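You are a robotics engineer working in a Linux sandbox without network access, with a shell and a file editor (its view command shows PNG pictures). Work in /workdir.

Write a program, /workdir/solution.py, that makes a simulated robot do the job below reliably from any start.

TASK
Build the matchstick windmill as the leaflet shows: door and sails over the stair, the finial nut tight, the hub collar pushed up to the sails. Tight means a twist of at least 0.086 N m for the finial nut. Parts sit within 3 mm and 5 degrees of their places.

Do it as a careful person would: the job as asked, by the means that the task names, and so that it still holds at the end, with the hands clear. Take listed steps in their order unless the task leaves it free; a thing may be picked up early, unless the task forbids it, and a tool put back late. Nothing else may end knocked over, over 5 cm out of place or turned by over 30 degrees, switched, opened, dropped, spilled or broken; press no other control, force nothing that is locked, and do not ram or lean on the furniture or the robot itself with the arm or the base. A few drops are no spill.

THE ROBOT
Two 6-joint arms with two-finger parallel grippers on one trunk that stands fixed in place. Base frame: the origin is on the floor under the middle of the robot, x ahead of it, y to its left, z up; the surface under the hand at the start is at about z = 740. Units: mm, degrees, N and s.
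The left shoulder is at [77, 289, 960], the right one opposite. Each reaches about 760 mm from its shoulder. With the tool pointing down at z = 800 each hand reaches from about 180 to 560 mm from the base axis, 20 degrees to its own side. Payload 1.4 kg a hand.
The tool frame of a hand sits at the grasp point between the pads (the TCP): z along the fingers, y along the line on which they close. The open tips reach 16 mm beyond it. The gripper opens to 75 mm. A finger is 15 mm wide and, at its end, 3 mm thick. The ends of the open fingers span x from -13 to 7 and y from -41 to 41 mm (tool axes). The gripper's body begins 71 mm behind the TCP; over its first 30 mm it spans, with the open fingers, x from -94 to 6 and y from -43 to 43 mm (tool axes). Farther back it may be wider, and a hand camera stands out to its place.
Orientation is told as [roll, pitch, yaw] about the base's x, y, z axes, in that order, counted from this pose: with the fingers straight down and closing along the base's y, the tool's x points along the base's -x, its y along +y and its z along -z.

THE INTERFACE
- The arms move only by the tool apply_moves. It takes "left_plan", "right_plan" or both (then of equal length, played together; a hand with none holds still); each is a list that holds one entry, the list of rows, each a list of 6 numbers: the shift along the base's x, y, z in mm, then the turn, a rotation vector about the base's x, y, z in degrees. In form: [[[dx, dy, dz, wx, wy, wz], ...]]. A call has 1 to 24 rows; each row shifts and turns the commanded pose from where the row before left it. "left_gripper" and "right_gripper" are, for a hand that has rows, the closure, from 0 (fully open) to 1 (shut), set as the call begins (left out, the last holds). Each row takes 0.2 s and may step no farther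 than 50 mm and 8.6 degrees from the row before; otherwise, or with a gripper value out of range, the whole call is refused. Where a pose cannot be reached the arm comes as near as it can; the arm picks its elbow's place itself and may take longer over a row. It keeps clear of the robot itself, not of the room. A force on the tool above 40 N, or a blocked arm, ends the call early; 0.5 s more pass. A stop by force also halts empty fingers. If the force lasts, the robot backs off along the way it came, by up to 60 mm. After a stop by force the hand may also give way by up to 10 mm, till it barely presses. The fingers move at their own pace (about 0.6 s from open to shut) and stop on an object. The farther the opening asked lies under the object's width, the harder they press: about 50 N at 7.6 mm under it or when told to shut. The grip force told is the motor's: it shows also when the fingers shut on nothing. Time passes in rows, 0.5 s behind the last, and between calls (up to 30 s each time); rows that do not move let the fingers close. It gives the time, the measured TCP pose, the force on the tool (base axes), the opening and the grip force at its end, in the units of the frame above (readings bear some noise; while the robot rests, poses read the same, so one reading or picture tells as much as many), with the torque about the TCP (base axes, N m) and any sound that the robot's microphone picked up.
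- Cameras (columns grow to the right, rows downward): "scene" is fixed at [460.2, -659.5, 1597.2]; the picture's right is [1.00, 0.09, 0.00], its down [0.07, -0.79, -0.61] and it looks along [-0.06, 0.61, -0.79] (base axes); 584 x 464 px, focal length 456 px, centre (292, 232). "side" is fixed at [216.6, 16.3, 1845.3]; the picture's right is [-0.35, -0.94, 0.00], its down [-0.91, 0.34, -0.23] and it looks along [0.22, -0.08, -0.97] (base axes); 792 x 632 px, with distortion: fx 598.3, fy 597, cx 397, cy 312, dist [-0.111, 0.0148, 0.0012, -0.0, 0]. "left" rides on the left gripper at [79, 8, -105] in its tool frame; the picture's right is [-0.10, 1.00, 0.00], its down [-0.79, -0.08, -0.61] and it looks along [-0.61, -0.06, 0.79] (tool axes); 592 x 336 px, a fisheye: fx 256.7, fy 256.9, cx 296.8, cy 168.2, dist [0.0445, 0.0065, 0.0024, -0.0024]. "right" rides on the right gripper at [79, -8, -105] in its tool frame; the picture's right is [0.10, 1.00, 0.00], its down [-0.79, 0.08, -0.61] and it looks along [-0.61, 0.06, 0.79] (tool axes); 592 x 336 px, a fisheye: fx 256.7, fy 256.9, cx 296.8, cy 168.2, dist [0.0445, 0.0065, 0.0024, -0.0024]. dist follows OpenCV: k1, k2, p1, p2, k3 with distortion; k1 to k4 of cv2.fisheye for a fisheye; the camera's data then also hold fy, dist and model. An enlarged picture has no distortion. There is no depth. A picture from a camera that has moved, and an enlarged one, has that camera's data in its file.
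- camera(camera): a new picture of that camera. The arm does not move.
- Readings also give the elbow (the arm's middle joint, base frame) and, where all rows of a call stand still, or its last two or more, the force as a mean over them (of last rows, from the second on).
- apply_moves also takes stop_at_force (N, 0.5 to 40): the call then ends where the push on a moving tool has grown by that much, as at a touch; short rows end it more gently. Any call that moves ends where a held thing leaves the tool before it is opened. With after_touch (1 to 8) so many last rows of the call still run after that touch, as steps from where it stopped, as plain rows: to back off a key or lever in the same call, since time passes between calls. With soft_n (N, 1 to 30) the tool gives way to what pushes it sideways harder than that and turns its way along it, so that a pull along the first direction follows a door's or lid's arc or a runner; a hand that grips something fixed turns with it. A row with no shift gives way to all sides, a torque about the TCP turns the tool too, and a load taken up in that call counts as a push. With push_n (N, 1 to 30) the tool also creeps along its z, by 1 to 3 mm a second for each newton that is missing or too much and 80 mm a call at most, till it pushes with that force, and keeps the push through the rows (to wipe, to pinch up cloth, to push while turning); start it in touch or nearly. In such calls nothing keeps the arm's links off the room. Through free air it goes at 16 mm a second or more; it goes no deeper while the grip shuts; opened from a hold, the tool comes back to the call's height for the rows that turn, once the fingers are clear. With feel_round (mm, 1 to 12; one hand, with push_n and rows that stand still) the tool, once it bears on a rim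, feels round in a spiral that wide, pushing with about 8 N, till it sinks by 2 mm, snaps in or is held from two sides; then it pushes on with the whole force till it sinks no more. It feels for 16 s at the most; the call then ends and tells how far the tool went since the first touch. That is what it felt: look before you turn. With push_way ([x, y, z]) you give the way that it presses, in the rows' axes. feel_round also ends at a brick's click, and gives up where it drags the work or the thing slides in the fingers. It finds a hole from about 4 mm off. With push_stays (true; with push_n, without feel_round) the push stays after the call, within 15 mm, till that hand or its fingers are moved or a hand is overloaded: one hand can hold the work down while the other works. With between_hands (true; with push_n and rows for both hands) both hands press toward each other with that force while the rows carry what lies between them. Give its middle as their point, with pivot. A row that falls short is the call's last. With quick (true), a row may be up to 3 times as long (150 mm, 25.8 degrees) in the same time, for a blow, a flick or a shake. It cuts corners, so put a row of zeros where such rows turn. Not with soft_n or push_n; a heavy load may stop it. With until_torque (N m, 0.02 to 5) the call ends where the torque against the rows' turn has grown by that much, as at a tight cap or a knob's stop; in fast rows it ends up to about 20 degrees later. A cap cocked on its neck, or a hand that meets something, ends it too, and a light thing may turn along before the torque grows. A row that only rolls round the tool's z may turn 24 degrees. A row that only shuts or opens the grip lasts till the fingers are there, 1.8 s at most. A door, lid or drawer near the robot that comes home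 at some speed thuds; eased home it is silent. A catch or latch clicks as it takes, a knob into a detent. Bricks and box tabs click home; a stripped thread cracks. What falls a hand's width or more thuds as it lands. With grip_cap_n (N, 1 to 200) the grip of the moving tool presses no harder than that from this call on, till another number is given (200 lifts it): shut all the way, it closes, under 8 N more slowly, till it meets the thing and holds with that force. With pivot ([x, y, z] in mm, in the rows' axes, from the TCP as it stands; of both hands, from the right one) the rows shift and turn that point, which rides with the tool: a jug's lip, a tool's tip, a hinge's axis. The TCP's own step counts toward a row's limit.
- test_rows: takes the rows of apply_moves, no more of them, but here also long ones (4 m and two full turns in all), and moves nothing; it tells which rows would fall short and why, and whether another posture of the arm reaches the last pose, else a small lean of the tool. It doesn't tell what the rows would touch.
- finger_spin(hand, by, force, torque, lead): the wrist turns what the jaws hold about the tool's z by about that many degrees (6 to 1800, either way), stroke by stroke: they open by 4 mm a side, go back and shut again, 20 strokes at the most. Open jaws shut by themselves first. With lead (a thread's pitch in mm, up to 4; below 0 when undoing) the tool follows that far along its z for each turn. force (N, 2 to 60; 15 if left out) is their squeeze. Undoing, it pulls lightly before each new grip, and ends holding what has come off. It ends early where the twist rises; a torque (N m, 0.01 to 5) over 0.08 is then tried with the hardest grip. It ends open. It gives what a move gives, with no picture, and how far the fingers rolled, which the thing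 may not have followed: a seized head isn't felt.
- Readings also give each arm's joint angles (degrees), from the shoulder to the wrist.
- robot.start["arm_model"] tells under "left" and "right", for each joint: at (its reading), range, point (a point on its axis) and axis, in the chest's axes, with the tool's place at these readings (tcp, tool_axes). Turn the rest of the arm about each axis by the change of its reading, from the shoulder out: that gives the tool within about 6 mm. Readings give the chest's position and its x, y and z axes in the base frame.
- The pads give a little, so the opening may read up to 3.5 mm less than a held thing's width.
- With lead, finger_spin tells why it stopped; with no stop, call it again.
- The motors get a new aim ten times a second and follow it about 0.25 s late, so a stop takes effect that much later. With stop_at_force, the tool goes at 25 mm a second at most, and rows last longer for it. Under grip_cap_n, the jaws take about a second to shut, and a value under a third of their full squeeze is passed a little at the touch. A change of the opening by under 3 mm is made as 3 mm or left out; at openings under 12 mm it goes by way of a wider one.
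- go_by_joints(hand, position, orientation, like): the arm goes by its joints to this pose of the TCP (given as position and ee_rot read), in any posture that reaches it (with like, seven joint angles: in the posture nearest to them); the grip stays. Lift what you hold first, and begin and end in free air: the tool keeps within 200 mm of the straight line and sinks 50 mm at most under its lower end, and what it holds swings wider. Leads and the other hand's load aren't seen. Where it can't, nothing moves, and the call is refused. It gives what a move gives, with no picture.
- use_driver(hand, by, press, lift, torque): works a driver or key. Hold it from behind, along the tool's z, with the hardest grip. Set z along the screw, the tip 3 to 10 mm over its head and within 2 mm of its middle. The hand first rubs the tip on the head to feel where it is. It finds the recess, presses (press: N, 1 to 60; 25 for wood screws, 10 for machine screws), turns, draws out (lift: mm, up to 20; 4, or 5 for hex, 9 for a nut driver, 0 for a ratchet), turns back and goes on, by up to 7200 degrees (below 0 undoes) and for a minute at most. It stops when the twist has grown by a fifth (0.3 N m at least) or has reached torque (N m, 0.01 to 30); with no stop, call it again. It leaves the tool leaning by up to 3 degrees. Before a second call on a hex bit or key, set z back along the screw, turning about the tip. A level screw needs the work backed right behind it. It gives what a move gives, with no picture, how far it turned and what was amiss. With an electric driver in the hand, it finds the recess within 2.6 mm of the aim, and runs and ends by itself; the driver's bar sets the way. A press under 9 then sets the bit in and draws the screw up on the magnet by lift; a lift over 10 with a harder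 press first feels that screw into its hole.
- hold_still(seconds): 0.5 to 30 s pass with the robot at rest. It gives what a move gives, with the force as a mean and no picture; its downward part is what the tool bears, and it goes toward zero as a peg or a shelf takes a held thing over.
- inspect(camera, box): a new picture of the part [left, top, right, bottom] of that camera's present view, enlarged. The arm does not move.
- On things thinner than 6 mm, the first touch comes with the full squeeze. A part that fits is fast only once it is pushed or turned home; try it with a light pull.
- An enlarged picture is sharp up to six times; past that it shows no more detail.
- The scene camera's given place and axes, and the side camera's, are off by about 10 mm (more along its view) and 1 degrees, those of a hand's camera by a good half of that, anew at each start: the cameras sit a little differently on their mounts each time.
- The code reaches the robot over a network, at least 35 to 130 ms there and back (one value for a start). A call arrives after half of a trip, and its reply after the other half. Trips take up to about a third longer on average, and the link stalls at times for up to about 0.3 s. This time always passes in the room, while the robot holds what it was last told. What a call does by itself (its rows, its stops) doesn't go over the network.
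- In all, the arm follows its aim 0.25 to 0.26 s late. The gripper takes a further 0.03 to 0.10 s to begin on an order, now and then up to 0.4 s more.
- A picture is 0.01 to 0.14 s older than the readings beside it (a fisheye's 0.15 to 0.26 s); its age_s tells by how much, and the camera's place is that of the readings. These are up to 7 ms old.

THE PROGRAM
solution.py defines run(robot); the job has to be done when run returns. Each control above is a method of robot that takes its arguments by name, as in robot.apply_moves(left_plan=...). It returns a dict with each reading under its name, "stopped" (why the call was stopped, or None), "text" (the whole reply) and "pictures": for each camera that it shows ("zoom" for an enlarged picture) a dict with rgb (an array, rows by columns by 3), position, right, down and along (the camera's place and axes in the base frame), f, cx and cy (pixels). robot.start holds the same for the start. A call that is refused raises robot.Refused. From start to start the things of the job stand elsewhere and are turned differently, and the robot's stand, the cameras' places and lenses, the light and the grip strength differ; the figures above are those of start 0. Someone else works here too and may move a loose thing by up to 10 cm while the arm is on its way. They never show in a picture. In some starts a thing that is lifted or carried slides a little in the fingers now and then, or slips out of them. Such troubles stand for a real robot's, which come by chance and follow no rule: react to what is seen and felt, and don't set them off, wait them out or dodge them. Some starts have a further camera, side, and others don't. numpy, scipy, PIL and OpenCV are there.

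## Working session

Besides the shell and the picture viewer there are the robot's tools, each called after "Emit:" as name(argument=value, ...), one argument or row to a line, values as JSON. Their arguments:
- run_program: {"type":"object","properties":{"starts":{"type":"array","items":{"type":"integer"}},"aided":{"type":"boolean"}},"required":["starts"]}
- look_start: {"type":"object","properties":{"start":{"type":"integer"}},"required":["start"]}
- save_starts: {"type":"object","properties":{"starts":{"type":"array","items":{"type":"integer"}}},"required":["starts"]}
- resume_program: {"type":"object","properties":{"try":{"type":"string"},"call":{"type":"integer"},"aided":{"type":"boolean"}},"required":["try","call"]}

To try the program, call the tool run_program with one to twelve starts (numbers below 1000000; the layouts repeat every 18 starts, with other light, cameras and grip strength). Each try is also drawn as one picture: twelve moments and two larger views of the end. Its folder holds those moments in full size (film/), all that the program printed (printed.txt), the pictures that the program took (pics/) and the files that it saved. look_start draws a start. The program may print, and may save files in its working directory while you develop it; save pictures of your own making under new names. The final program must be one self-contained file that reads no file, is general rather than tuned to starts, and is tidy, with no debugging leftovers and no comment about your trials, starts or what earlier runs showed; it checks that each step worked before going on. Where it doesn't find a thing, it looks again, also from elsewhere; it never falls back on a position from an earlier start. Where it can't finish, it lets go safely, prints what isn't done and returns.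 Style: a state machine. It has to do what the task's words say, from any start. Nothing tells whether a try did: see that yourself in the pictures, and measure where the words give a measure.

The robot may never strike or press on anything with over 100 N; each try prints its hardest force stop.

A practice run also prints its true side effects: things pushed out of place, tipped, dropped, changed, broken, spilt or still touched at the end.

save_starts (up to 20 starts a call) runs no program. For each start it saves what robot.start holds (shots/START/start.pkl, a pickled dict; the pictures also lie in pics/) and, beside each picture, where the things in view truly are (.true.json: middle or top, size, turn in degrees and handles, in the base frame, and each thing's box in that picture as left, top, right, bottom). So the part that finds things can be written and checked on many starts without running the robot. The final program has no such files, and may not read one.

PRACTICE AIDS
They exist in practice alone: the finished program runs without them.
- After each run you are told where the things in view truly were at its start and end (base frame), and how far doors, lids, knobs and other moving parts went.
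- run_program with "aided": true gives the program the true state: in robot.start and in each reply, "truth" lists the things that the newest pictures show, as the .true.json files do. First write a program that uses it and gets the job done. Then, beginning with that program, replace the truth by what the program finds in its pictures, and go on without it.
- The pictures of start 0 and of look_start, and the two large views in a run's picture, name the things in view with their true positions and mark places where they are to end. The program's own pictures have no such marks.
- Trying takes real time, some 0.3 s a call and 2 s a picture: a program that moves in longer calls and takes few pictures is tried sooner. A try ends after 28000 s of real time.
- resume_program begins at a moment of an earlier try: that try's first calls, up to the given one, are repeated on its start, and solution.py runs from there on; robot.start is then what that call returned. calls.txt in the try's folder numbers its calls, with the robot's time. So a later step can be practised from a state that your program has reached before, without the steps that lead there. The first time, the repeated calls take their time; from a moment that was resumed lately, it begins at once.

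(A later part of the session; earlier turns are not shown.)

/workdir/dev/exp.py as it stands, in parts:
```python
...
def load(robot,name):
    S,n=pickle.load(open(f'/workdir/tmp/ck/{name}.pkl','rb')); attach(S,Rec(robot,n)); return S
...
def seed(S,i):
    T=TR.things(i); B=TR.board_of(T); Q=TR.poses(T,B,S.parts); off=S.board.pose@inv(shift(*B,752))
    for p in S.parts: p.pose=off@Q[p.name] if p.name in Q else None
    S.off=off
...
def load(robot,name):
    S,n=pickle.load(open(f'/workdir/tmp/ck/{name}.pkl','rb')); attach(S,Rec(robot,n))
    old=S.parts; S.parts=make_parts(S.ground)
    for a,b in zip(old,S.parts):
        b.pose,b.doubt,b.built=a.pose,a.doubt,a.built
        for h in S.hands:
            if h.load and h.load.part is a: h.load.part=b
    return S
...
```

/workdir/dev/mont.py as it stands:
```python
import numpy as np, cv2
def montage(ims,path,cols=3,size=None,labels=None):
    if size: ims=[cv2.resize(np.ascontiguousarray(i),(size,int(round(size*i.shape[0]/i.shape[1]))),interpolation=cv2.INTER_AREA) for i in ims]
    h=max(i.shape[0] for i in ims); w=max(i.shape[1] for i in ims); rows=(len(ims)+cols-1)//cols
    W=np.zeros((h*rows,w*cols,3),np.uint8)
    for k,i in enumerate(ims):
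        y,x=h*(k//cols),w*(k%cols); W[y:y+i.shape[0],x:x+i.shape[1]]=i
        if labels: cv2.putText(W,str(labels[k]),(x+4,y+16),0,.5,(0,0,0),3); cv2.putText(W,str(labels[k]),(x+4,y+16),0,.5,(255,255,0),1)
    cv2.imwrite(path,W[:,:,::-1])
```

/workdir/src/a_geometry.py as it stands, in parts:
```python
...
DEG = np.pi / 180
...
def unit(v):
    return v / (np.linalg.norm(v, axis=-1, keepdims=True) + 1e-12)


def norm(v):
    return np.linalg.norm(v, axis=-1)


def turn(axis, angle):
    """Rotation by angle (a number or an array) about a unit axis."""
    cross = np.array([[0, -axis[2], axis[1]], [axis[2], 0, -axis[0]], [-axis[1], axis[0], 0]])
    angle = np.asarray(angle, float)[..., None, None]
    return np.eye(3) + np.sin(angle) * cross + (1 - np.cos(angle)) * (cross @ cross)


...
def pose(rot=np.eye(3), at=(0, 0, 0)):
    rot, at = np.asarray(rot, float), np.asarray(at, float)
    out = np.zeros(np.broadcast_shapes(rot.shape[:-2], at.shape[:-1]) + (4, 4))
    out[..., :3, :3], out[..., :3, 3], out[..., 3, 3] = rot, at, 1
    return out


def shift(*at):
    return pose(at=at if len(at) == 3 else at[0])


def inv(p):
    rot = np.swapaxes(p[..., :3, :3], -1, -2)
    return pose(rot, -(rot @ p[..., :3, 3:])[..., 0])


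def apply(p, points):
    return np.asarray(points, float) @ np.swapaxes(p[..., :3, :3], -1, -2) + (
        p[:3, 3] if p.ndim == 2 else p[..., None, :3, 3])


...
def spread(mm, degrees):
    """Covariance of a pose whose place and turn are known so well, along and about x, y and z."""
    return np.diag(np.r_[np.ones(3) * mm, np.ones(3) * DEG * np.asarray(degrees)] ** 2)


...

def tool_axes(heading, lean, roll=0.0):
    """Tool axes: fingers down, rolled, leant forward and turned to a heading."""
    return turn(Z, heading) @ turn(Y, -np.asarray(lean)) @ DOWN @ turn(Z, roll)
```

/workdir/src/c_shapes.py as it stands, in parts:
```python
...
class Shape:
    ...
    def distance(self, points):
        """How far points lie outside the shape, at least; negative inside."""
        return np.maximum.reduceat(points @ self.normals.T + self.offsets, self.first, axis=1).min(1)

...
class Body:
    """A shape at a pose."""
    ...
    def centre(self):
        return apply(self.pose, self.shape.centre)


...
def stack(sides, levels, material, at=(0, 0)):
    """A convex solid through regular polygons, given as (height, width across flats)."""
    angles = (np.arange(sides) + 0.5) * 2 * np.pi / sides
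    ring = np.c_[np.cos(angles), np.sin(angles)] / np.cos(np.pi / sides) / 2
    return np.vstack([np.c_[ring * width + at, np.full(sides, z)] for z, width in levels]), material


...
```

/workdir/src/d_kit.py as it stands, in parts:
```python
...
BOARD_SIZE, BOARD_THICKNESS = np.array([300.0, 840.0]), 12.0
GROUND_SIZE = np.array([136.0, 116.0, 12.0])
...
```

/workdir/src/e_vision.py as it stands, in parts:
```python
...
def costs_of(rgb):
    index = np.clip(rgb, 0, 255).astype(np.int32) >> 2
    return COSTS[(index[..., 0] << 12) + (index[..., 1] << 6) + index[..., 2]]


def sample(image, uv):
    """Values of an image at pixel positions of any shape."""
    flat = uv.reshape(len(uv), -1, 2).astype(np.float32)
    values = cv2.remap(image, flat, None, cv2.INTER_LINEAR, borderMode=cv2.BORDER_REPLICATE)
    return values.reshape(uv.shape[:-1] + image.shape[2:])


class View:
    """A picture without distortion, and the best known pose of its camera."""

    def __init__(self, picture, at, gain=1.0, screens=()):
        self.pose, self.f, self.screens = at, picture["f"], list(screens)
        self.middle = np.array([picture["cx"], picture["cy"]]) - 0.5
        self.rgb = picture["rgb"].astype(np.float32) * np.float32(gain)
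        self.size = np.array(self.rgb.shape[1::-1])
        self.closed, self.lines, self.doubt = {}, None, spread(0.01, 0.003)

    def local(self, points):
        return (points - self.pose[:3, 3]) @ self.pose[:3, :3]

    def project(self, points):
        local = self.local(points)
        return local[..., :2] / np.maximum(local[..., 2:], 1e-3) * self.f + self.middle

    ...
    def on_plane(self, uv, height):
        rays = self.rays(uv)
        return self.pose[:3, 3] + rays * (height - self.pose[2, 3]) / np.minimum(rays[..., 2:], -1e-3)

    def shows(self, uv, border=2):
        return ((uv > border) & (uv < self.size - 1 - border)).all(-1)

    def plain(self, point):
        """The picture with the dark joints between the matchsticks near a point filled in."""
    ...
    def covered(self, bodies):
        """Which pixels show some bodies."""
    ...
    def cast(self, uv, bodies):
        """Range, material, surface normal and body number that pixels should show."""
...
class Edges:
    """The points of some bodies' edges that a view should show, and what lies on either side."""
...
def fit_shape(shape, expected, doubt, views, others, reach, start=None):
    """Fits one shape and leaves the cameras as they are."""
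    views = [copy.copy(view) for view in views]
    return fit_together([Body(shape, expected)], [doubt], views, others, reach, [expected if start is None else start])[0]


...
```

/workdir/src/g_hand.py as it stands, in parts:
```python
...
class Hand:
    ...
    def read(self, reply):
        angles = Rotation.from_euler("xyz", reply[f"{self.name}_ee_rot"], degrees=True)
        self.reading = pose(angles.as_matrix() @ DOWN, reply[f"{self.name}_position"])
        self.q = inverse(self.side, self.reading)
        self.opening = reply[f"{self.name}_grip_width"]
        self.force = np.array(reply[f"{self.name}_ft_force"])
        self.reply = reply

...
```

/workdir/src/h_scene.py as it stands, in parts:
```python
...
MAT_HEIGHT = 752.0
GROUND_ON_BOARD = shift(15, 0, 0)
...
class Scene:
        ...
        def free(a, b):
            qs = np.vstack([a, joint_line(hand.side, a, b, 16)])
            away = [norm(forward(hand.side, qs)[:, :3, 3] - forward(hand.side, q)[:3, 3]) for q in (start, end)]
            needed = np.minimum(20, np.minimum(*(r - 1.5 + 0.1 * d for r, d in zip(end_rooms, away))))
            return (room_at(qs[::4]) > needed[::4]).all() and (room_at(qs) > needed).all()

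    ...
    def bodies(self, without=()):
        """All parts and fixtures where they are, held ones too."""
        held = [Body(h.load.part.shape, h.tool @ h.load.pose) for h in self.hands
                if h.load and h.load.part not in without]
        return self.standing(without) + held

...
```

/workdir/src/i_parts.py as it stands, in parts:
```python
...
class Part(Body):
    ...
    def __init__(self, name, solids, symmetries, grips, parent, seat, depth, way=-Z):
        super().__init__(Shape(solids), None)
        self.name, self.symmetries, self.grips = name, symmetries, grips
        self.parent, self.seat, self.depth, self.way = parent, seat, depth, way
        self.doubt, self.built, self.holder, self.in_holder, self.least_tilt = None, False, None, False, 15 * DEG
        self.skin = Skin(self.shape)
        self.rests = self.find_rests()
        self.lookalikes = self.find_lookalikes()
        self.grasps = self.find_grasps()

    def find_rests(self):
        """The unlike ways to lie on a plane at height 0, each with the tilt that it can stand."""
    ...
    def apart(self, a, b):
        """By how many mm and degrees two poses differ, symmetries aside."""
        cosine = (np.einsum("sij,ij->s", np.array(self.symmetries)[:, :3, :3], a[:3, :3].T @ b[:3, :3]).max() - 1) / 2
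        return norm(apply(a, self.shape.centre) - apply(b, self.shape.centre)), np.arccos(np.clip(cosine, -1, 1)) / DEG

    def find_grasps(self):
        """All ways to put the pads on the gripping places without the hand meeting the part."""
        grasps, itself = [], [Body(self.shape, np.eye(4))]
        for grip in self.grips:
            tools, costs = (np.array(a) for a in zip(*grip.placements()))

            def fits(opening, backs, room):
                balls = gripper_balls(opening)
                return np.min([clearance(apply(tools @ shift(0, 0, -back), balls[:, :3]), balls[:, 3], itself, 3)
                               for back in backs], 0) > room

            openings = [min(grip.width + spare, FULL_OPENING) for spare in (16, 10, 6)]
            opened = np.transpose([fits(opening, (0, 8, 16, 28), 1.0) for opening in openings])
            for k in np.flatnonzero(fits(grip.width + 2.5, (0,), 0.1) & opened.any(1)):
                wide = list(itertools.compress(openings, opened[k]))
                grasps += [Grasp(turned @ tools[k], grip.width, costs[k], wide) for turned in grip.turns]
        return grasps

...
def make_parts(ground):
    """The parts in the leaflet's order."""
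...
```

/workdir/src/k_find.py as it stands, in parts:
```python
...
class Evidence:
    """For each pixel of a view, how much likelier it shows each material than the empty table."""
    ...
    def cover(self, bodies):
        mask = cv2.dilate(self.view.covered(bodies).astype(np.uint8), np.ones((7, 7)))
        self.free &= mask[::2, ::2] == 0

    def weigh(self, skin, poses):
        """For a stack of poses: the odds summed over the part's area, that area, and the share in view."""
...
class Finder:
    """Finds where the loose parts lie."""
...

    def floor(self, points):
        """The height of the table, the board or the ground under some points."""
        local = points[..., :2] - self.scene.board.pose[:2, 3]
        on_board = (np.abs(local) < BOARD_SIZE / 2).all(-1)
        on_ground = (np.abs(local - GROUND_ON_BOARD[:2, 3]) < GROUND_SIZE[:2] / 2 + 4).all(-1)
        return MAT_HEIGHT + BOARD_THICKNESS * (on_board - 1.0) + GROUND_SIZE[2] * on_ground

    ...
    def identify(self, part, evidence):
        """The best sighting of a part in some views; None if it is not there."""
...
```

```bash
cd /workdir && export OMP_NUM_THREADS=1 OPENBLAS_NUM_THREADS=1 && cat > dev/tf.py <<'E'
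from exp import *
from mont import *
def crop(v,p,at,col=(255,255,0)):
    im=np.clip(v.rgb,0,255).astype(np.uint8).copy()
    e=Edges(v,[Body(p.shape,at)],v.screens)
    for u in v.project(e.points): cv2.circle(im,tuple((u*8).round().astype(int)),5,col,-1,cv2.LINE_AA,3)
    c=v.project(apply(at,p.shape.centre)); r=int((p.shape.radius+25)*v.f/v.local(at[:3,3])[2])
    return cv2.getRectSubPix(im,(2*r,2*r),tuple(c))[::-1,::-1].copy()
parts=None; ims=[]; names=[]
for i in map(int,sys.argv[2:]):
    S,V=pickle.load(open(f'/workdir/tmp/survey_{i}.pkl','rb')); t=time.time()
    if parts is None: parts=make_parts(S.ground)
    S.parts=parts; seed(S,i); truth={p:p.pose for p in parts}; S.keep_out=[S.surroundings]
    for p in parts: p.pose=None
    for v in V: v.rgb=v.rgb.astype(np.float32)
    F=Finder(S); E=[F.evidence(v) for v in V]; out=[]; lo=[]
    for p in sorted(parts,key=lambda p:(p.holder is None,-p.skin.area)):
        F.all=[]; s=F.identify(p,E)
        if s is None: 
            out.append(p.name[:4]+':none'); k=np.argmax([e.weigh(p.skin,truth[p][None])[1,0] for e in E]); ims.append(crop(V[k],p,truth[p],(0,255,0))); names.append('%d %s true'%(i,p.name[:4])); continue
        d=p.apart(s.pose,truth[p]) if truth[p] is not None else (-1,-1)
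        rival=[r.merit for r in F.all[1:] if p.apart(r.pose,s.pose)[1]>20]; m=s.merit-max(rival,default=s.merit-9)
        bad=not(d[0]<3 and d[1]<6 and s.good)
        if bad or s.share<.6 or m<.3: out.append('%s%s %.0f/%.0f s%.2f c%.1f m%.1f'%('**'*bad,p.name[:4],*d,s.share,s.colour,m))
        if bad:
            k=np.argmax([e.weigh(p.skin,s.pose[None])[1,0] for e in E]); ims.append(crop(V[k],p,s.pose)); names.append('%d %s'%(i,p.name[:4]))
        if s.good:
            p.pose=s.pose
            for e in E: e.cover([p])
    print(i,'%.0fs'%(time.time()-t),'; '.join(out))
if ims: montage(ims,f'/workdir/tmp/{sys.argv[1]}.png',6,260,names)
E
python3 - <<'E'
p='src/k_find.py'; s=open(p).read()
s=s.replace('''    def floor(self, points):''','''    def evidence(self, view, without=()):
        scene = self.scene
        return Evidence(view, scene.bodies([scene.board, *without]) + [scene.surroundings])

    def floor(self, points):''')
open(p,'w').write(s)
E
python3 dev/tf.py a 0 16 3
```

```text
0 18s door 1/0 s0.95 c2.0 m0.3; red  1/0 s0.59 c0.8 m2.9; **wind 418/60 s0.05 c2.3 m0.7; **fini 5/90 s0.31 c1.7 m9.0
16 13s **blue 418/93 s0.08 c-0.0 m1.4; tail 1/1 s0.56 c0.9 m9.0; **door 1/90 s0.96 c2.1 m0.0; **red  423/69 s0.06 c0.9 m0.4; **roof 6/16 s0.45 c2.3 m1.4; hub  0/1 s0.95 c1.1 m0.2; fini 1/2 s0.59 c2.1 m9.0
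3 11s **head 614/174 s0.08 c1.7 m0.1; **door 0/89 s0.88 c2.1 m0.2; medi:none; **red  139/62 s0.06 c1.1 m0.4; **stai 677/130 s0.28 c2.2 m0.1; **hub  0/45 s0.80 c0.7 m0.2; **fini 6/85 s0.41 c1.6 m9.0
```

View /workdir/tmp/a.png

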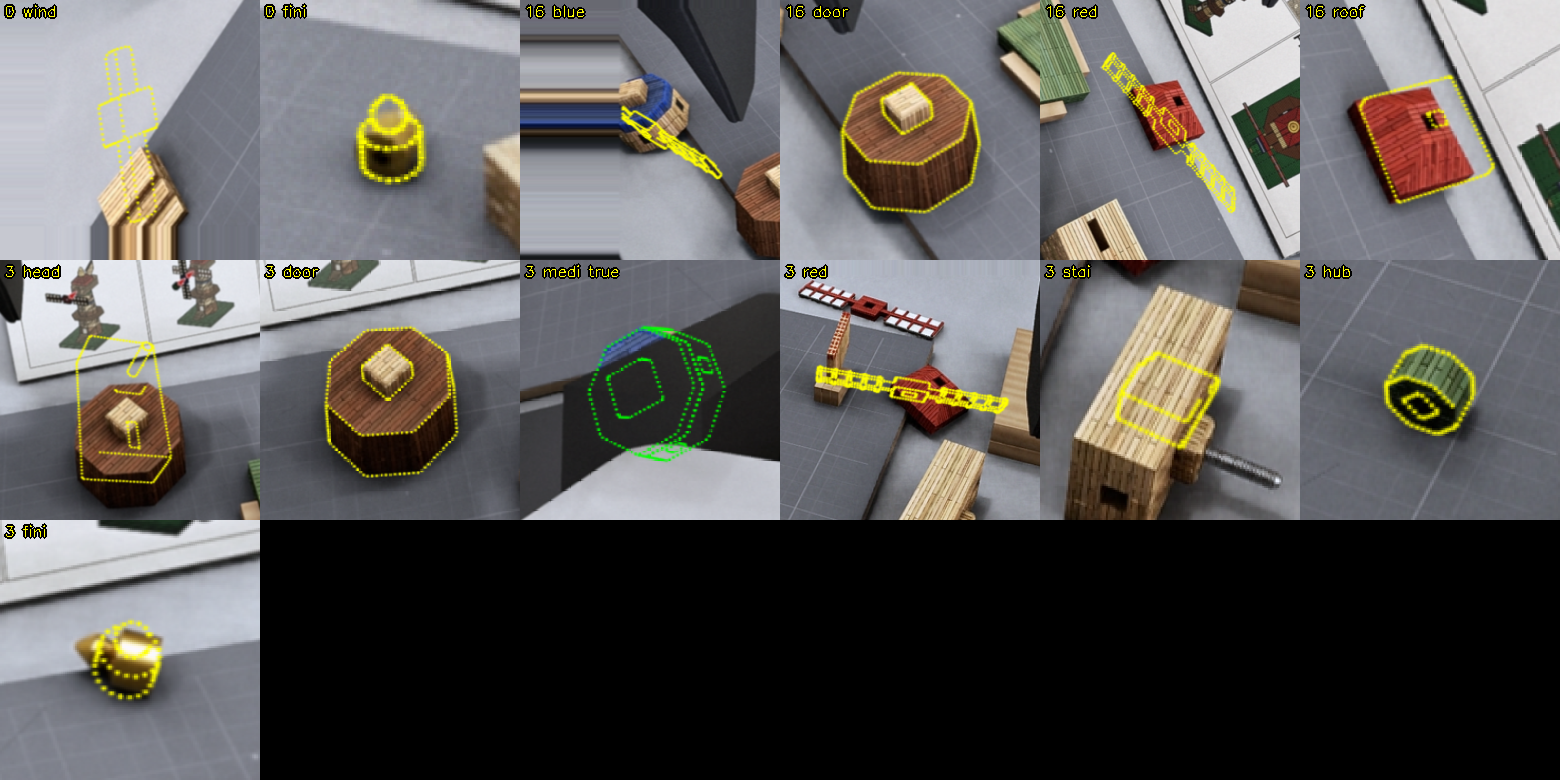

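```bash
cd /workdir && export OMP_NUM_THREADS=1 OPENBLAS_NUM_THREADS=1 && cat > src/k_find.py <<'E'
from j_plan import *

# ----------------------------------------------------------------------------
# Finding loose parts: guess poses from the colours, then fit them to the edges
# ----------------------------------------------------------------------------

LEVEL = spread([3, 3, 0.3], [0.3, 0.3, 6])
LEANING = spread(3, 8)


class Evidence:
    """For each pixel of a view, how much likelier it shows each material than the empty table."""

    def __init__(self, view, known=(), backdrop=()):
        self.view = view
        rgb = view.plain(view.pose[:3, 3] + view.range * view.pose[:3, 2])
        costs = costs_of(cv2.GaussianBlur(rgb, (0, 0), 1.0)[::2, ::2])
        empty = np.minimum(costs[..., [MAT, TABLE, BLACK]].min(2), 3)
        self.odds = np.clip(empty[..., None] - costs[..., :BEECH], -2.5, 2.5).astype(np.float16)
        self.coloured = ((empty - np.minimum(costs[..., :STEEL].min(2), costs[..., BEECH]) > 1)
                         & ~view.covered(backdrop)[::2, ::2])
        self.free = np.ones(empty.shape, bool)
        self.cover(view.screens + list(known))

    def cover(self, bodies):
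        mask = cv2.dilate(self.view.covered(bodies).astype(np.uint8), np.ones((7, 7)))
        self.free &= mask[::2, ::2] == 0

    def look_up(self, uv, materials):
        """The odds of materials at pixels, and whether the pixels tell anything."""
        u, v = np.moveaxis(np.clip(uv / 2 + 0.5, 0, np.array(self.free.shape[::-1]) - 1).astype(int), -1, 0)
        return self.odds[v, u, materials], self.view.shows(uv, 0) & self.free[v, u]

    def weigh(self, skin, poses):
        """For a stack of poses, roughly: the odds summed over the part's area, and the share of it in view."""
        view, out = self.view, np.zeros((2, len(poses)))
        near = np.flatnonzero(view.shows(view.project(poses[:, :3, 3]), -90) & (view.local(poses[:, :3, 3])[:, 2] > 30))
        if len(near):
            local = (inv(view.pose) @ poses[near]).astype(np.float32)
            rot = np.swapaxes(local[:, :3, :3], 1, 2)
            points = skin.points.astype(np.float32) @ rot + local[:, None, :3, 3]
            facing = np.maximum(-(skin.normals.astype(np.float32) @ rot @ unit(local[:, :3, 3])[..., None])[..., 0], 0)
            odds, seen = self.look_up(points[..., :2] / points[..., 2:] * view.f + view.middle, skin.materials)
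            out[:, near] = (facing * seen * odds).sum(1) * skin.area, (facing * seen).sum(1) / facing.sum(1)
        return out

    def weigh_closely(self, body):
        """The odds summed over the area that a body covers, and that area, in square mm."""
        view, step = self.view, max(0.6, body.shape.radius / 50)
        scale = view.f / view.local(body.centre)[2]
        corners = view.project(apply(body.pose, body.shape.corners))
        uv = np.stack(np.meshgrid(*(np.arange(low, high, step * scale) for low, high in
                                    zip(corners.min(0), corners.max(0)))), -1).reshape(-1, 2)
        materials = view.cast(uv, [body])[1]
        odds, seen = self.look_up(uv[materials != OTHER], materials[materials != OTHER])
        return np.array([odds[seen].sum(dtype=float), seen.sum()]) * step ** 2


class Sighting:
    """A part fitted to some views, and how well the colours and the edges bear that out."""

    def __init__(self, part, at, doubt, evidence, others, reach):
        fit = fit_shape(part.shape, at, doubt, [e.view for e in evidence], others, reach)
        odds, area = sum(e.weigh_closely(Body(part.shape, fit.pose)) for e in evidence)
        self.pose, self.doubt, self.share, self.evidence = fit.pose, fit.doubt, fit.share, evidence
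        self.colour = odds / (area + 1)
        self.merit = odds / 100 + 0.1 * fit.count * (2 - 1 / max(fit.share, 0.05))
        self.good = self.share > 0.45 and self.colour > 0.2 and fit.count > 12
        self.lead = np.inf


class Finder:
    """Finds where the loose parts lie."""

    def __init__(self, scene):
        self.scene, self.random = scene, np.random.default_rng(0)

    def evidence(self, view, part=None):
        scene = self.scene
        return Evidence(view, scene.bodies([scene.board, part]), [scene.surroundings])

    def floor(self, points):
        """The height of the table, the board or the ground under some points."""
        local = points[..., :2] - self.scene.board.pose[:2, 3]
        on_board = (np.abs(local) < BOARD_SIZE / 2).all(-1)
        on_ground = (np.abs(local - GROUND_ON_BOARD[:2, 3]) < GROUND_SIZE[:2] / 2 + 4).all(-1)
        return MAT_HEIGHT + BOARD_THICKNESS * (on_board - 1.0) + GROUND_SIZE[2] * on_ground

    def settle(self, part, poses):
        """Lets poses down onto what lies under them, and tells where that is flat; there the part lies level."""
        outline = np.vstack([part.shape.corners, part.skin.points[:60]])
        flat = np.ptp(self.floor(apply(poses, outline)), axis=1) == 0
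        up = (poses[:, :3, :3] @ part.ups[(poses[:, 2, :3] @ part.ups.T).argmax(1)][..., None])[..., 0]
        tilt = np.arccos(np.clip(up[:, 2], -1, 1))
        poses = part.turned(poses, unit(np.cross(up, Z)) * (tilt * (flat | (tilt < 4 * DEG)))[:, None])
        points = apply(poses, outline)
        poses[:, 2, 3] += (self.floor(points) - points[..., 2]).max(1)
        return poses, flat

    def traces(self, part, evidence):
        """The lines of sight, as eyes and rays, to pixels of the part's most telling colour."""
        eyes, rays, board = [], [], self.scene.board.pose[:3, 3]
        for e in evidence:
            mask = e.free & e.coloured & (e.odds[..., part.colour] > 0.5)
            uv = 2.0 * np.argwhere(cv2.erode(mask.astype(np.uint8), np.ones((2, 2))))[:, ::-1]
            uv = uv[(np.abs(e.view.on_plane(uv, MAT_HEIGHT) - board)[:, :2] < BOARD_SIZE / 2 + [130, 200]).all(1)]
            rays.append(e.view.rays(uv))
            eyes.append(np.tile(e.view.pose[:3, 3], (len(uv), 1)))
        return np.vstack(eyes), np.vstack(rays)

    def guesses(self, part, eyes, rays):
        """For each line of sight, a chance pose in which it would meet that colour on the part."""
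        random, count, board = self.random, len(rays), self.scene.board.pose[:3, 3]
        spots = meet_level(eyes, rays, MAT_HEIGHT + 10)
        rests = np.array([rest for rest, _ in part.rests])
        rests = rests[np.maximum(random.integers(-len(rests) // 3, len(rests), count), 0)]
        poses = pose(turn(Z, random.uniform(0, 2 * np.pi, count)), spots) @ rests
        beyond = np.abs(spots - board)[:, :2] - BOARD_SIZE / 2
        outward = np.eye(3)[beyond.argmax(1)] * np.sign(spots - board)
        tilt = random.uniform(-25, 40, count).clip(0) * DEG * (np.abs(beyond.max(1)) < part.shape.radius + 10)
        poses = part.turned(poses, np.cross(Z, outward) * tilt[:, None])
        own = part.skin.points[random.choice(np.flatnonzero(part.skin.materials == part.colour), count)]
        for _ in range(2):
            points = apply(self.settle(part, poses)[0], own[:, None])[:, 0]
            poses[:, :3, 3] += meet_level(eyes, rays, points[:, 2:]) - points
        return self.settle(part, poses)[0]

    def scores(self, part, evidence, poses):
        odds, shown = sum(e.weigh(part.skin, poses) for e in evidence)
        inside = self.scene.surroundings.shape.distance(poses[:, :3, 3] - self.scene.board.pose[:3, 3]) < -8
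        return np.where(inside, -np.inf, odds / np.maximum(shown, 1))

    def likeliest(self, part, evidence, poses):
        """Improves guesses by the colours alone, and gives the best few that are turned unlike."""
        for width in (1, 0.7, 0.5, 0.35, 0.25, 0.15, 0):
            scores, best = self.scores(part, evidence, poses), []
            for k in np.argsort(-scores)[:300]:
                if len(best) < 7 and all(part.apart(poses[k], poses[b])[1] > 30 for b in best):
                    best.append(k)
            if width:
                steps = self.random.normal(size=(len(best) * 40, 6)) * width
                steps *= np.r_[[0.2 * part.shape.radius] * 3, 10 * DEG, 10 * DEG, 20 * DEG]
                tries = shift(steps[:, :3]) @ part.turned(np.repeat(poses[best], 40, 0), steps[:, 3:])
                poses = np.vstack([poses[best], self.settle(part, tries)[0]])
        return [poses[k] for k in best if scores[k] > 0.7 * scores[best[0]] > 0][:4]

    def showing(self, part, at, evidence):
        """The few views that show most of a part at a pose."""
        shown = [e.weigh(part.skin, at[None])[1, 0] for e in evidence]
        return [evidence[k] for k in np.argsort(shown)[::-1][:3] if shown[k] > 0.3]

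    def sight_resting(self, part, at, evidence):
        poses, flat = self.settle(part, at[None])
        return Sighting(part, poses[0], LEVEL if flat[0] else LEANING, evidence, self.scene.bodies([part]), 4)

    def best_of(self, part, sightings):
        """The best of some sightings, with its lead over those that are turned otherwise."""
        best = max(sightings, key=lambda s: s.merit)
        best.lead = min([best.merit - s.merit for s in sightings if part.apart(s.pose, best.pose)[1] > 20], default=np.inf)
        return best

    def rivals(self, part, sighting):
        """The sightings of the ways to lie that look much like this one."""
        poses = [sighting.pose @ turned for turned in part.lookalikes]
        lying = min((part.ups @ sighting.pose[2, :3]).max(), 0.97) - 0.02
        return [self.sight_resting(part, at, sighting.evidence) for at in poses if (part.ups @ at[2, :3]).max() > lying]

    def identify(self, part, evidence):
        """The best sighting of a part in some views; None if it is not there."""
        if part.holder is not None:
            at = self.scene.board.pose @ part.holder
            if showing := self.showing(part, at, evidence):
                held = Sighting(part, at, spread(1, 2), showing, self.scene.bodies([part]), 3)
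                if held.good:
                    return held
        eyes, rays = self.traces(part, evidence)
        spots = meet_level(eyes, rays, MAT_HEIGHT + 10)
        for _ in range(3):
            if len(rays) < 12:
                break
            _, cell, crowd = np.unique(spots[:, :2] // 30, axis=0, return_inverse=True, return_counts=True)
            chance = 1 / (crowd[cell.ravel()] + 40.0)
            picked = self.random.choice(len(rays), 700, p=chance / chance.sum())
            poses = self.guesses(part, eyes[picked], rays[picked])
            near = norm(spots - spots[picked[self.scores(part, evidence, poses).argmax()]]) < max(part.shape.radius, 30)
            picked = self.random.choice(np.flatnonzero(near), 600)
            poses = self.likeliest(part, evidence, self.guesses(part, eyes[picked], rays[picked]))
            if poses and (showing := self.showing(part, poses[0], evidence)):
                found = [self.sight_resting(part, at, showing) for at in poses]
                best = self.best_of(part, found)
                if best.share > 0.35:
                    best = self.best_of(part, found + self.rivals(part, best))
                if best.good:
                    return best
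            eyes, rays, spots = eyes[~near], rays[~near], spots[~near]
        return None
E
python3 - <<'E'
p='src/a_geometry.py'; s=open(p).read()
s=s.replace('''def tool_axes(''','''def meet_level(eyes, rays, height):
    """Where falling rays from some eyes come down to a height."""
    return eyes + rays * (height - eyes[..., 2:]) / np.minimum(rays[..., 2:], -1e-3)


def tool_axes(''')
open(p,'w').write(s)
p='src/e_vision.py'; s=open(p).read()
s=s.replace('''        rays = self.rays(uv)
        return self.pose[:3, 3] + rays * (height - self.pose[2, 3]) / np.minimum(rays[..., 2:], -1e-3)
''','''        return meet_level(self.pose[:3, 3], self.rays(uv), height)
''')
s=s.replace("class View:\n    \"\"\"A picture without distortion, and the best known pose of its camera.\"\"\"\n","class View:\n    \"\"\"A picture without distortion, and the best known pose of its camera.\"\"\"\n\n    range = 400.0\n")
open(p,'w').write(s)
p='src/i_parts.py'; s=open(p).read()
s=s.replace('''        self.rests = self.find_rests()
''','''        shares = np.bincount(self.skin.materials, minlength=STEEL)[:STEEL]
        self.colour = np.argmax(shares * np.where(np.arange(STEEL) == WOOD, 0.25, 1))
        self.rests = self.find_rests()
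        self.ups = np.array([(rest @ s)[2, :3] for rest, _ in self.rests for s in symmetries])
''')
s=s.replace('''    def find_grasps(self):''','''    def turned(self, poses, vectors):
        """A stack of poses, each turned about the part's middle by a rotation vector."""
        centres = apply(poses, self.shape.centre[None])[:, 0]
        rots = Rotation.from_rotvec(vectors).as_matrix() @ poses[:, :3, :3]
        return pose(rots, centres - rots @ self.shape.centre)

    def find_grasps(self):''')
open(p,'w').write(s)
s=open('dev/tf.py').read()
a=s.index('    for p in sorted(parts'); b=s.index("    print(i,'%.0fs'")
s=s[:a]+'''    res={}; order=sorted(parts,key=lambda p:(p.holder is None,-p.skin.area*np.mean(p.skin.materials<STEEL)*(1.5 if p.colour!=WOOD else 1)))
    for rnd in range(2):
        for p in order:
            if p.pose is None and (s:=F.identify(p,E)):
                p.pose=s.pose; res[p]=s
                for e in E: e.cover([p])
    for p in order:
        s=res.get(p)
        if s is None: 
            out.append(p.name[:4]+':none'); k=np.argmax([e.weigh(p.skin,truth[p][None])[1,0] for e in E]); ims.append(crop(V[k],p,truth[p],(0,255,0))); names.append('%d %s true'%(i,p.name[:4])); continue
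        d=p.apart(s.pose,truth[p]) if truth[p] is not None else (-1,-1)
        bad=not(d[0]<3 and d[1]<6)
        if bad or s.share<.55 or s.lead<1.5: out.append('%s%s %.0f/%.0f s%.2f c%.1f m%.1f'%('**'*bad,p.name[:4],*d,s.share,s.colour,s.lead))
        if bad: ims.append(crop(s.evidence[0].view,p,s.pose)); names.append('%d %s'%(i,p.name[:4]))
'''+s[b:]
open('dev/tf.py','w').write(s)
E
cat > dev/tf.sh <<'E'
export OMP_NUM_THREADS=1 OPENBLAS_NUM_THREADS=1; cd /workdir; rm -f tmp/f1.png tmp/f2.png
python3 dev/tf.py f1 0 1 2 3 5 7 8 > tmp/o1.txt 2>&1 & python3 dev/tf.py f2 10 11 13 14 16 17 > tmp/o2.txt 2>&1; wait; cat tmp/o1.txt tmp/o2.txt
python3 -c "
import cv2,numpy as np
I=[i for i in (cv2.imread('tmp/f1.png'),cv2.imread('tmp/f2.png')) if i is not None]; w=max(i.shape[1] for i in I); cv2.imwrite('tmp/a.png',np.vstack([np.pad(i,((0,0),(0,w-i.shape[1]),(0,0))) for i in I]))"
E
bash dev/tf.sh
```

```text
0 17s hub  0/4 s0.78 c1.2 m1.1; fini:none
1 10s fini:none
2 10s fini:none
3 12s medi:none; hub  0/1 s0.80 c0.6 m0.3; fini:none
5 13s blue:none; red :none; hub  0/1 s0.90 c1.3 m1.2; fini:none
7 10s door 0/0 s0.89 c2.3 m0.4; hub  0/1 s0.92 c0.9 m1.5; fini:none
8 9s tail 1/0 s0.54 c1.3 minf; **red  11/1 s0.47 c0.5 m195.5; **fini 3/12 s0.62 c1.9 m2.6
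10 17s tail 1/1 s0.45 c1.5 minf; hub  0/2 s0.85 c1.0 m1.2; fini:none
11 17s head:none; **roof 3/22 s0.79 c2.2 m5.6; **red  11/0 s0.50 c0.3 m223.2; stai:none; fini:none
13 10s **door 0/90 s0.93 c2.2 m0.0; hub  0/0 s0.86 c0.7 m1.5; fini:none
14 12s red  0/0 s0.52 c0.5 m21.2; fini:none
16 9s red :none; **fini 1/7 s0.68 c2.0 minf
17 13s red :none; fini:none
```

View /workdir/tmp/a.png

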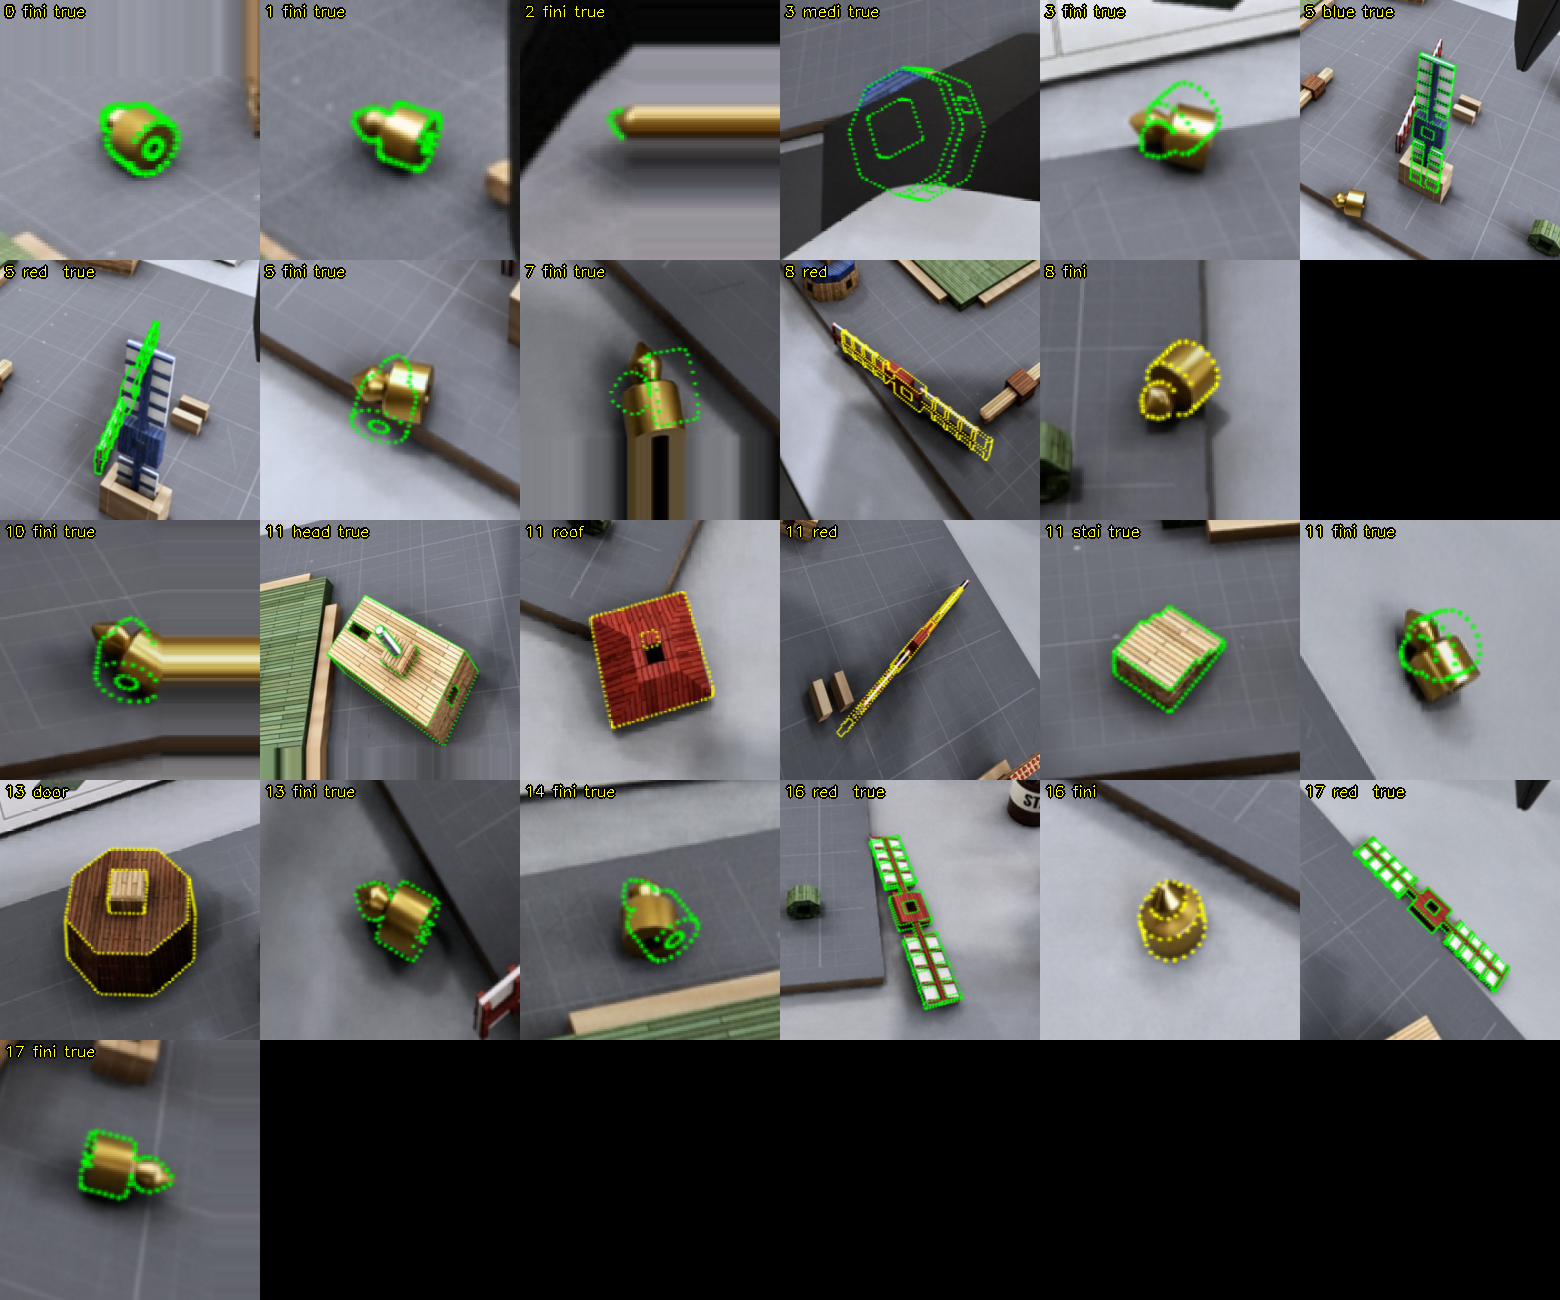

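```bash
cd /workdir && export OMP_NUM_THREADS=1 OPENBLAS_NUM_THREADS=1 && cat > dev/tf1.py <<'E'
from exp import *
i=int(sys.argv[1]); S,V=pickle.load(open(f'/workdir/tmp/survey_{i}.pkl','rb')); S.parts=make_parts(S.ground); seed(S,i)
for v in V: v.rgb=v.rgb.astype(np.float32)
for name in sys.argv[2:]:
    p=[p for p in S.parts if p.name.startswith(name)][0]; T=p.pose; F=Finder(S); E=[F.evidence(v,p) for v in V]
    print(p.name,'colour',p.colour,'traces',len(F.traces(p,E)[0]),'score true',F.scores(p,E,T[None]),[(r[2,:].round(2),round(t/DEG)) for r,t in p.rests][:3])
    sh=F.showing(p,T,E); s=F.sight_resting(p,T,sh); print(len(sh),s.share,s.colour,s.merit,p.apart(s.pose,T))
    for e in sh:
        uv=e.view.project(apply(s.pose,p.skin.points)); rgb=sample(e.view.plain(T[:3,3]),uv); rgb=rgb[np.argsort(rgb.sum(1))][[20,60,110,160,200]]; print(rgb.round().astype(int).tolist(),costs_of(rgb)[:,p.colour].round(1),costs_of(rgb).argmin(1))
    o=F.sight_resting
    def spy(part,at,ev): s=o(part,at,ev); print('  try',np.round(p.apart(at,T)),F.scores(p,E,at[None]).round(),np.round(p.apart(s.pose,T)),'%.2f %.2f %.1f'%(s.share,s.colour,s.merit)); return s
    F.sight_resting=spy; F.rivals=lambda *a:[]; F.identify(p,E)
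E
python3 dev/tf1.py 17 fini red; python3 dev/tf1.py 11 head | head -5; python3 dev/tf1.py 5 blue | head -3
```

```text
finial nut colour 5 traces 3797 score true [814.3] [(array([0., 0., 1., 0.]), 48), (array([1. , 0. , 0. , 8.9]), 9)]
3 0.7417582417582418 1.9936639159012648 30.25102626953125 (np.float64(0.43244467339494963), np.float64(0.8792057981706634))
[[26, 19, 6], [60, 39, 7], [111, 89, 55], [158, 129, 57], [203, 175, 91]] [1.6 0.2 1.3 0.4 0.3] [10  5  0  5  5]
[[34, 26, 12], [64, 44, 10], [99, 70, 22], [138, 107, 51], [190, 165, 110]] [1.2 0.4 0.1 0.4 1. ] [10  5  5  5  5]
[[27, 22, 12], [57, 39, 9], [105, 83, 55], [155, 119, 45], [211, 182, 97]] [2.1 0.1 1.7 0.  0.3] [8 5 9 5 5]
  try [ 6. 90.] [736.] [ 6. 90.] 0.23 1.31 5.2
  try [  7. 137.] [557.] [  6. 139.] 0.19 1.20 4.0
red sail colour 2 traces 108 score true [194.33] [(array([ 0.,  0.,  1., 12.]), 16), (array([1. , 0. , 0. , 3.5]), 73)]
3 0.5821517931609674 -0.06562328525931667 16.29038937772083 (np.float64(0.5043140527682234), np.float64(0.37892036266834866))
[[131, 42, 34], [139, 60, 54], [159, 102, 96], [225, 211, 214], [249, 246, 248]] [0.4 1.2 2.4 7.3 8.3] [ 2  2  1  7 12]
[[12, 11, 12], [65, 10, 5], [151, 54, 47], [150, 98, 96], [215, 199, 200]] [3.3 0.1 0.5 2.6 6.9] [13  2  2  1  7]
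[[23, 20, 20], [48, 46, 46], [150, 89, 86], [217, 203, 205], [247, 243, 244]] [3.4 3.8 2.2 7.  8.2] [13 13  1  7 12]
  try [15. 48.] [837.] [15. 44.] 0.25 -0.23 -57.4
  try [16. 44.] [757.] [15. 46.] 0.36 0.04 -27.8
head colour 0 traces 13126 score true [6766.75] [(array([0., 0., 1., 0.]), 56), (array([ 0., -1.,  0., 20.]), 32), (array([ 0.,  1.,  0., 20.]), 32)]
3 0.9263392857142857 2.1772999923377148 282.69740327995765 (np.float64(0.5440007404846011), np.float64(0.3592243224881721))
[[88, 64, 40], [133, 97, 62], [216, 187, 140], [249, 217, 170], [251, 237, 205]] [0.5 0.1 0.1 0.6 0.4] [9 0 0 0 0]
[[58, 43, 29], [95, 67, 40], [171, 144, 102], [198, 174, 137], [219, 197, 159]] [0.7 0.3 0.6 0.7 0.7] [10  9  9  9  0]
[[68, 54, 38], [113, 87, 58], [187, 159, 114], [212, 187, 144], [228, 204, 169]] [1.  0.4 0.5 0.3 0.4] [10  9  0  0  0]
blue sail colour 4 traces 756 score true [1414.63] [(array([ 0.,  0.,  1., 12.]), 16), (array([1. , 0. , 0. , 3.5]), 73)]
1 0.019230769230769232 -2.4273629088714967 -48.403862549804686 (np.float64(53.99783544175869), np.float64(89.9990437823067))
[[81, 60, 43], [102, 101, 107], [131, 132, 144], [137, 140, 152], [153, 156, 170]] [5.2 3.4 3.1 2.9 2.9] [10 12 11 11 11]
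```

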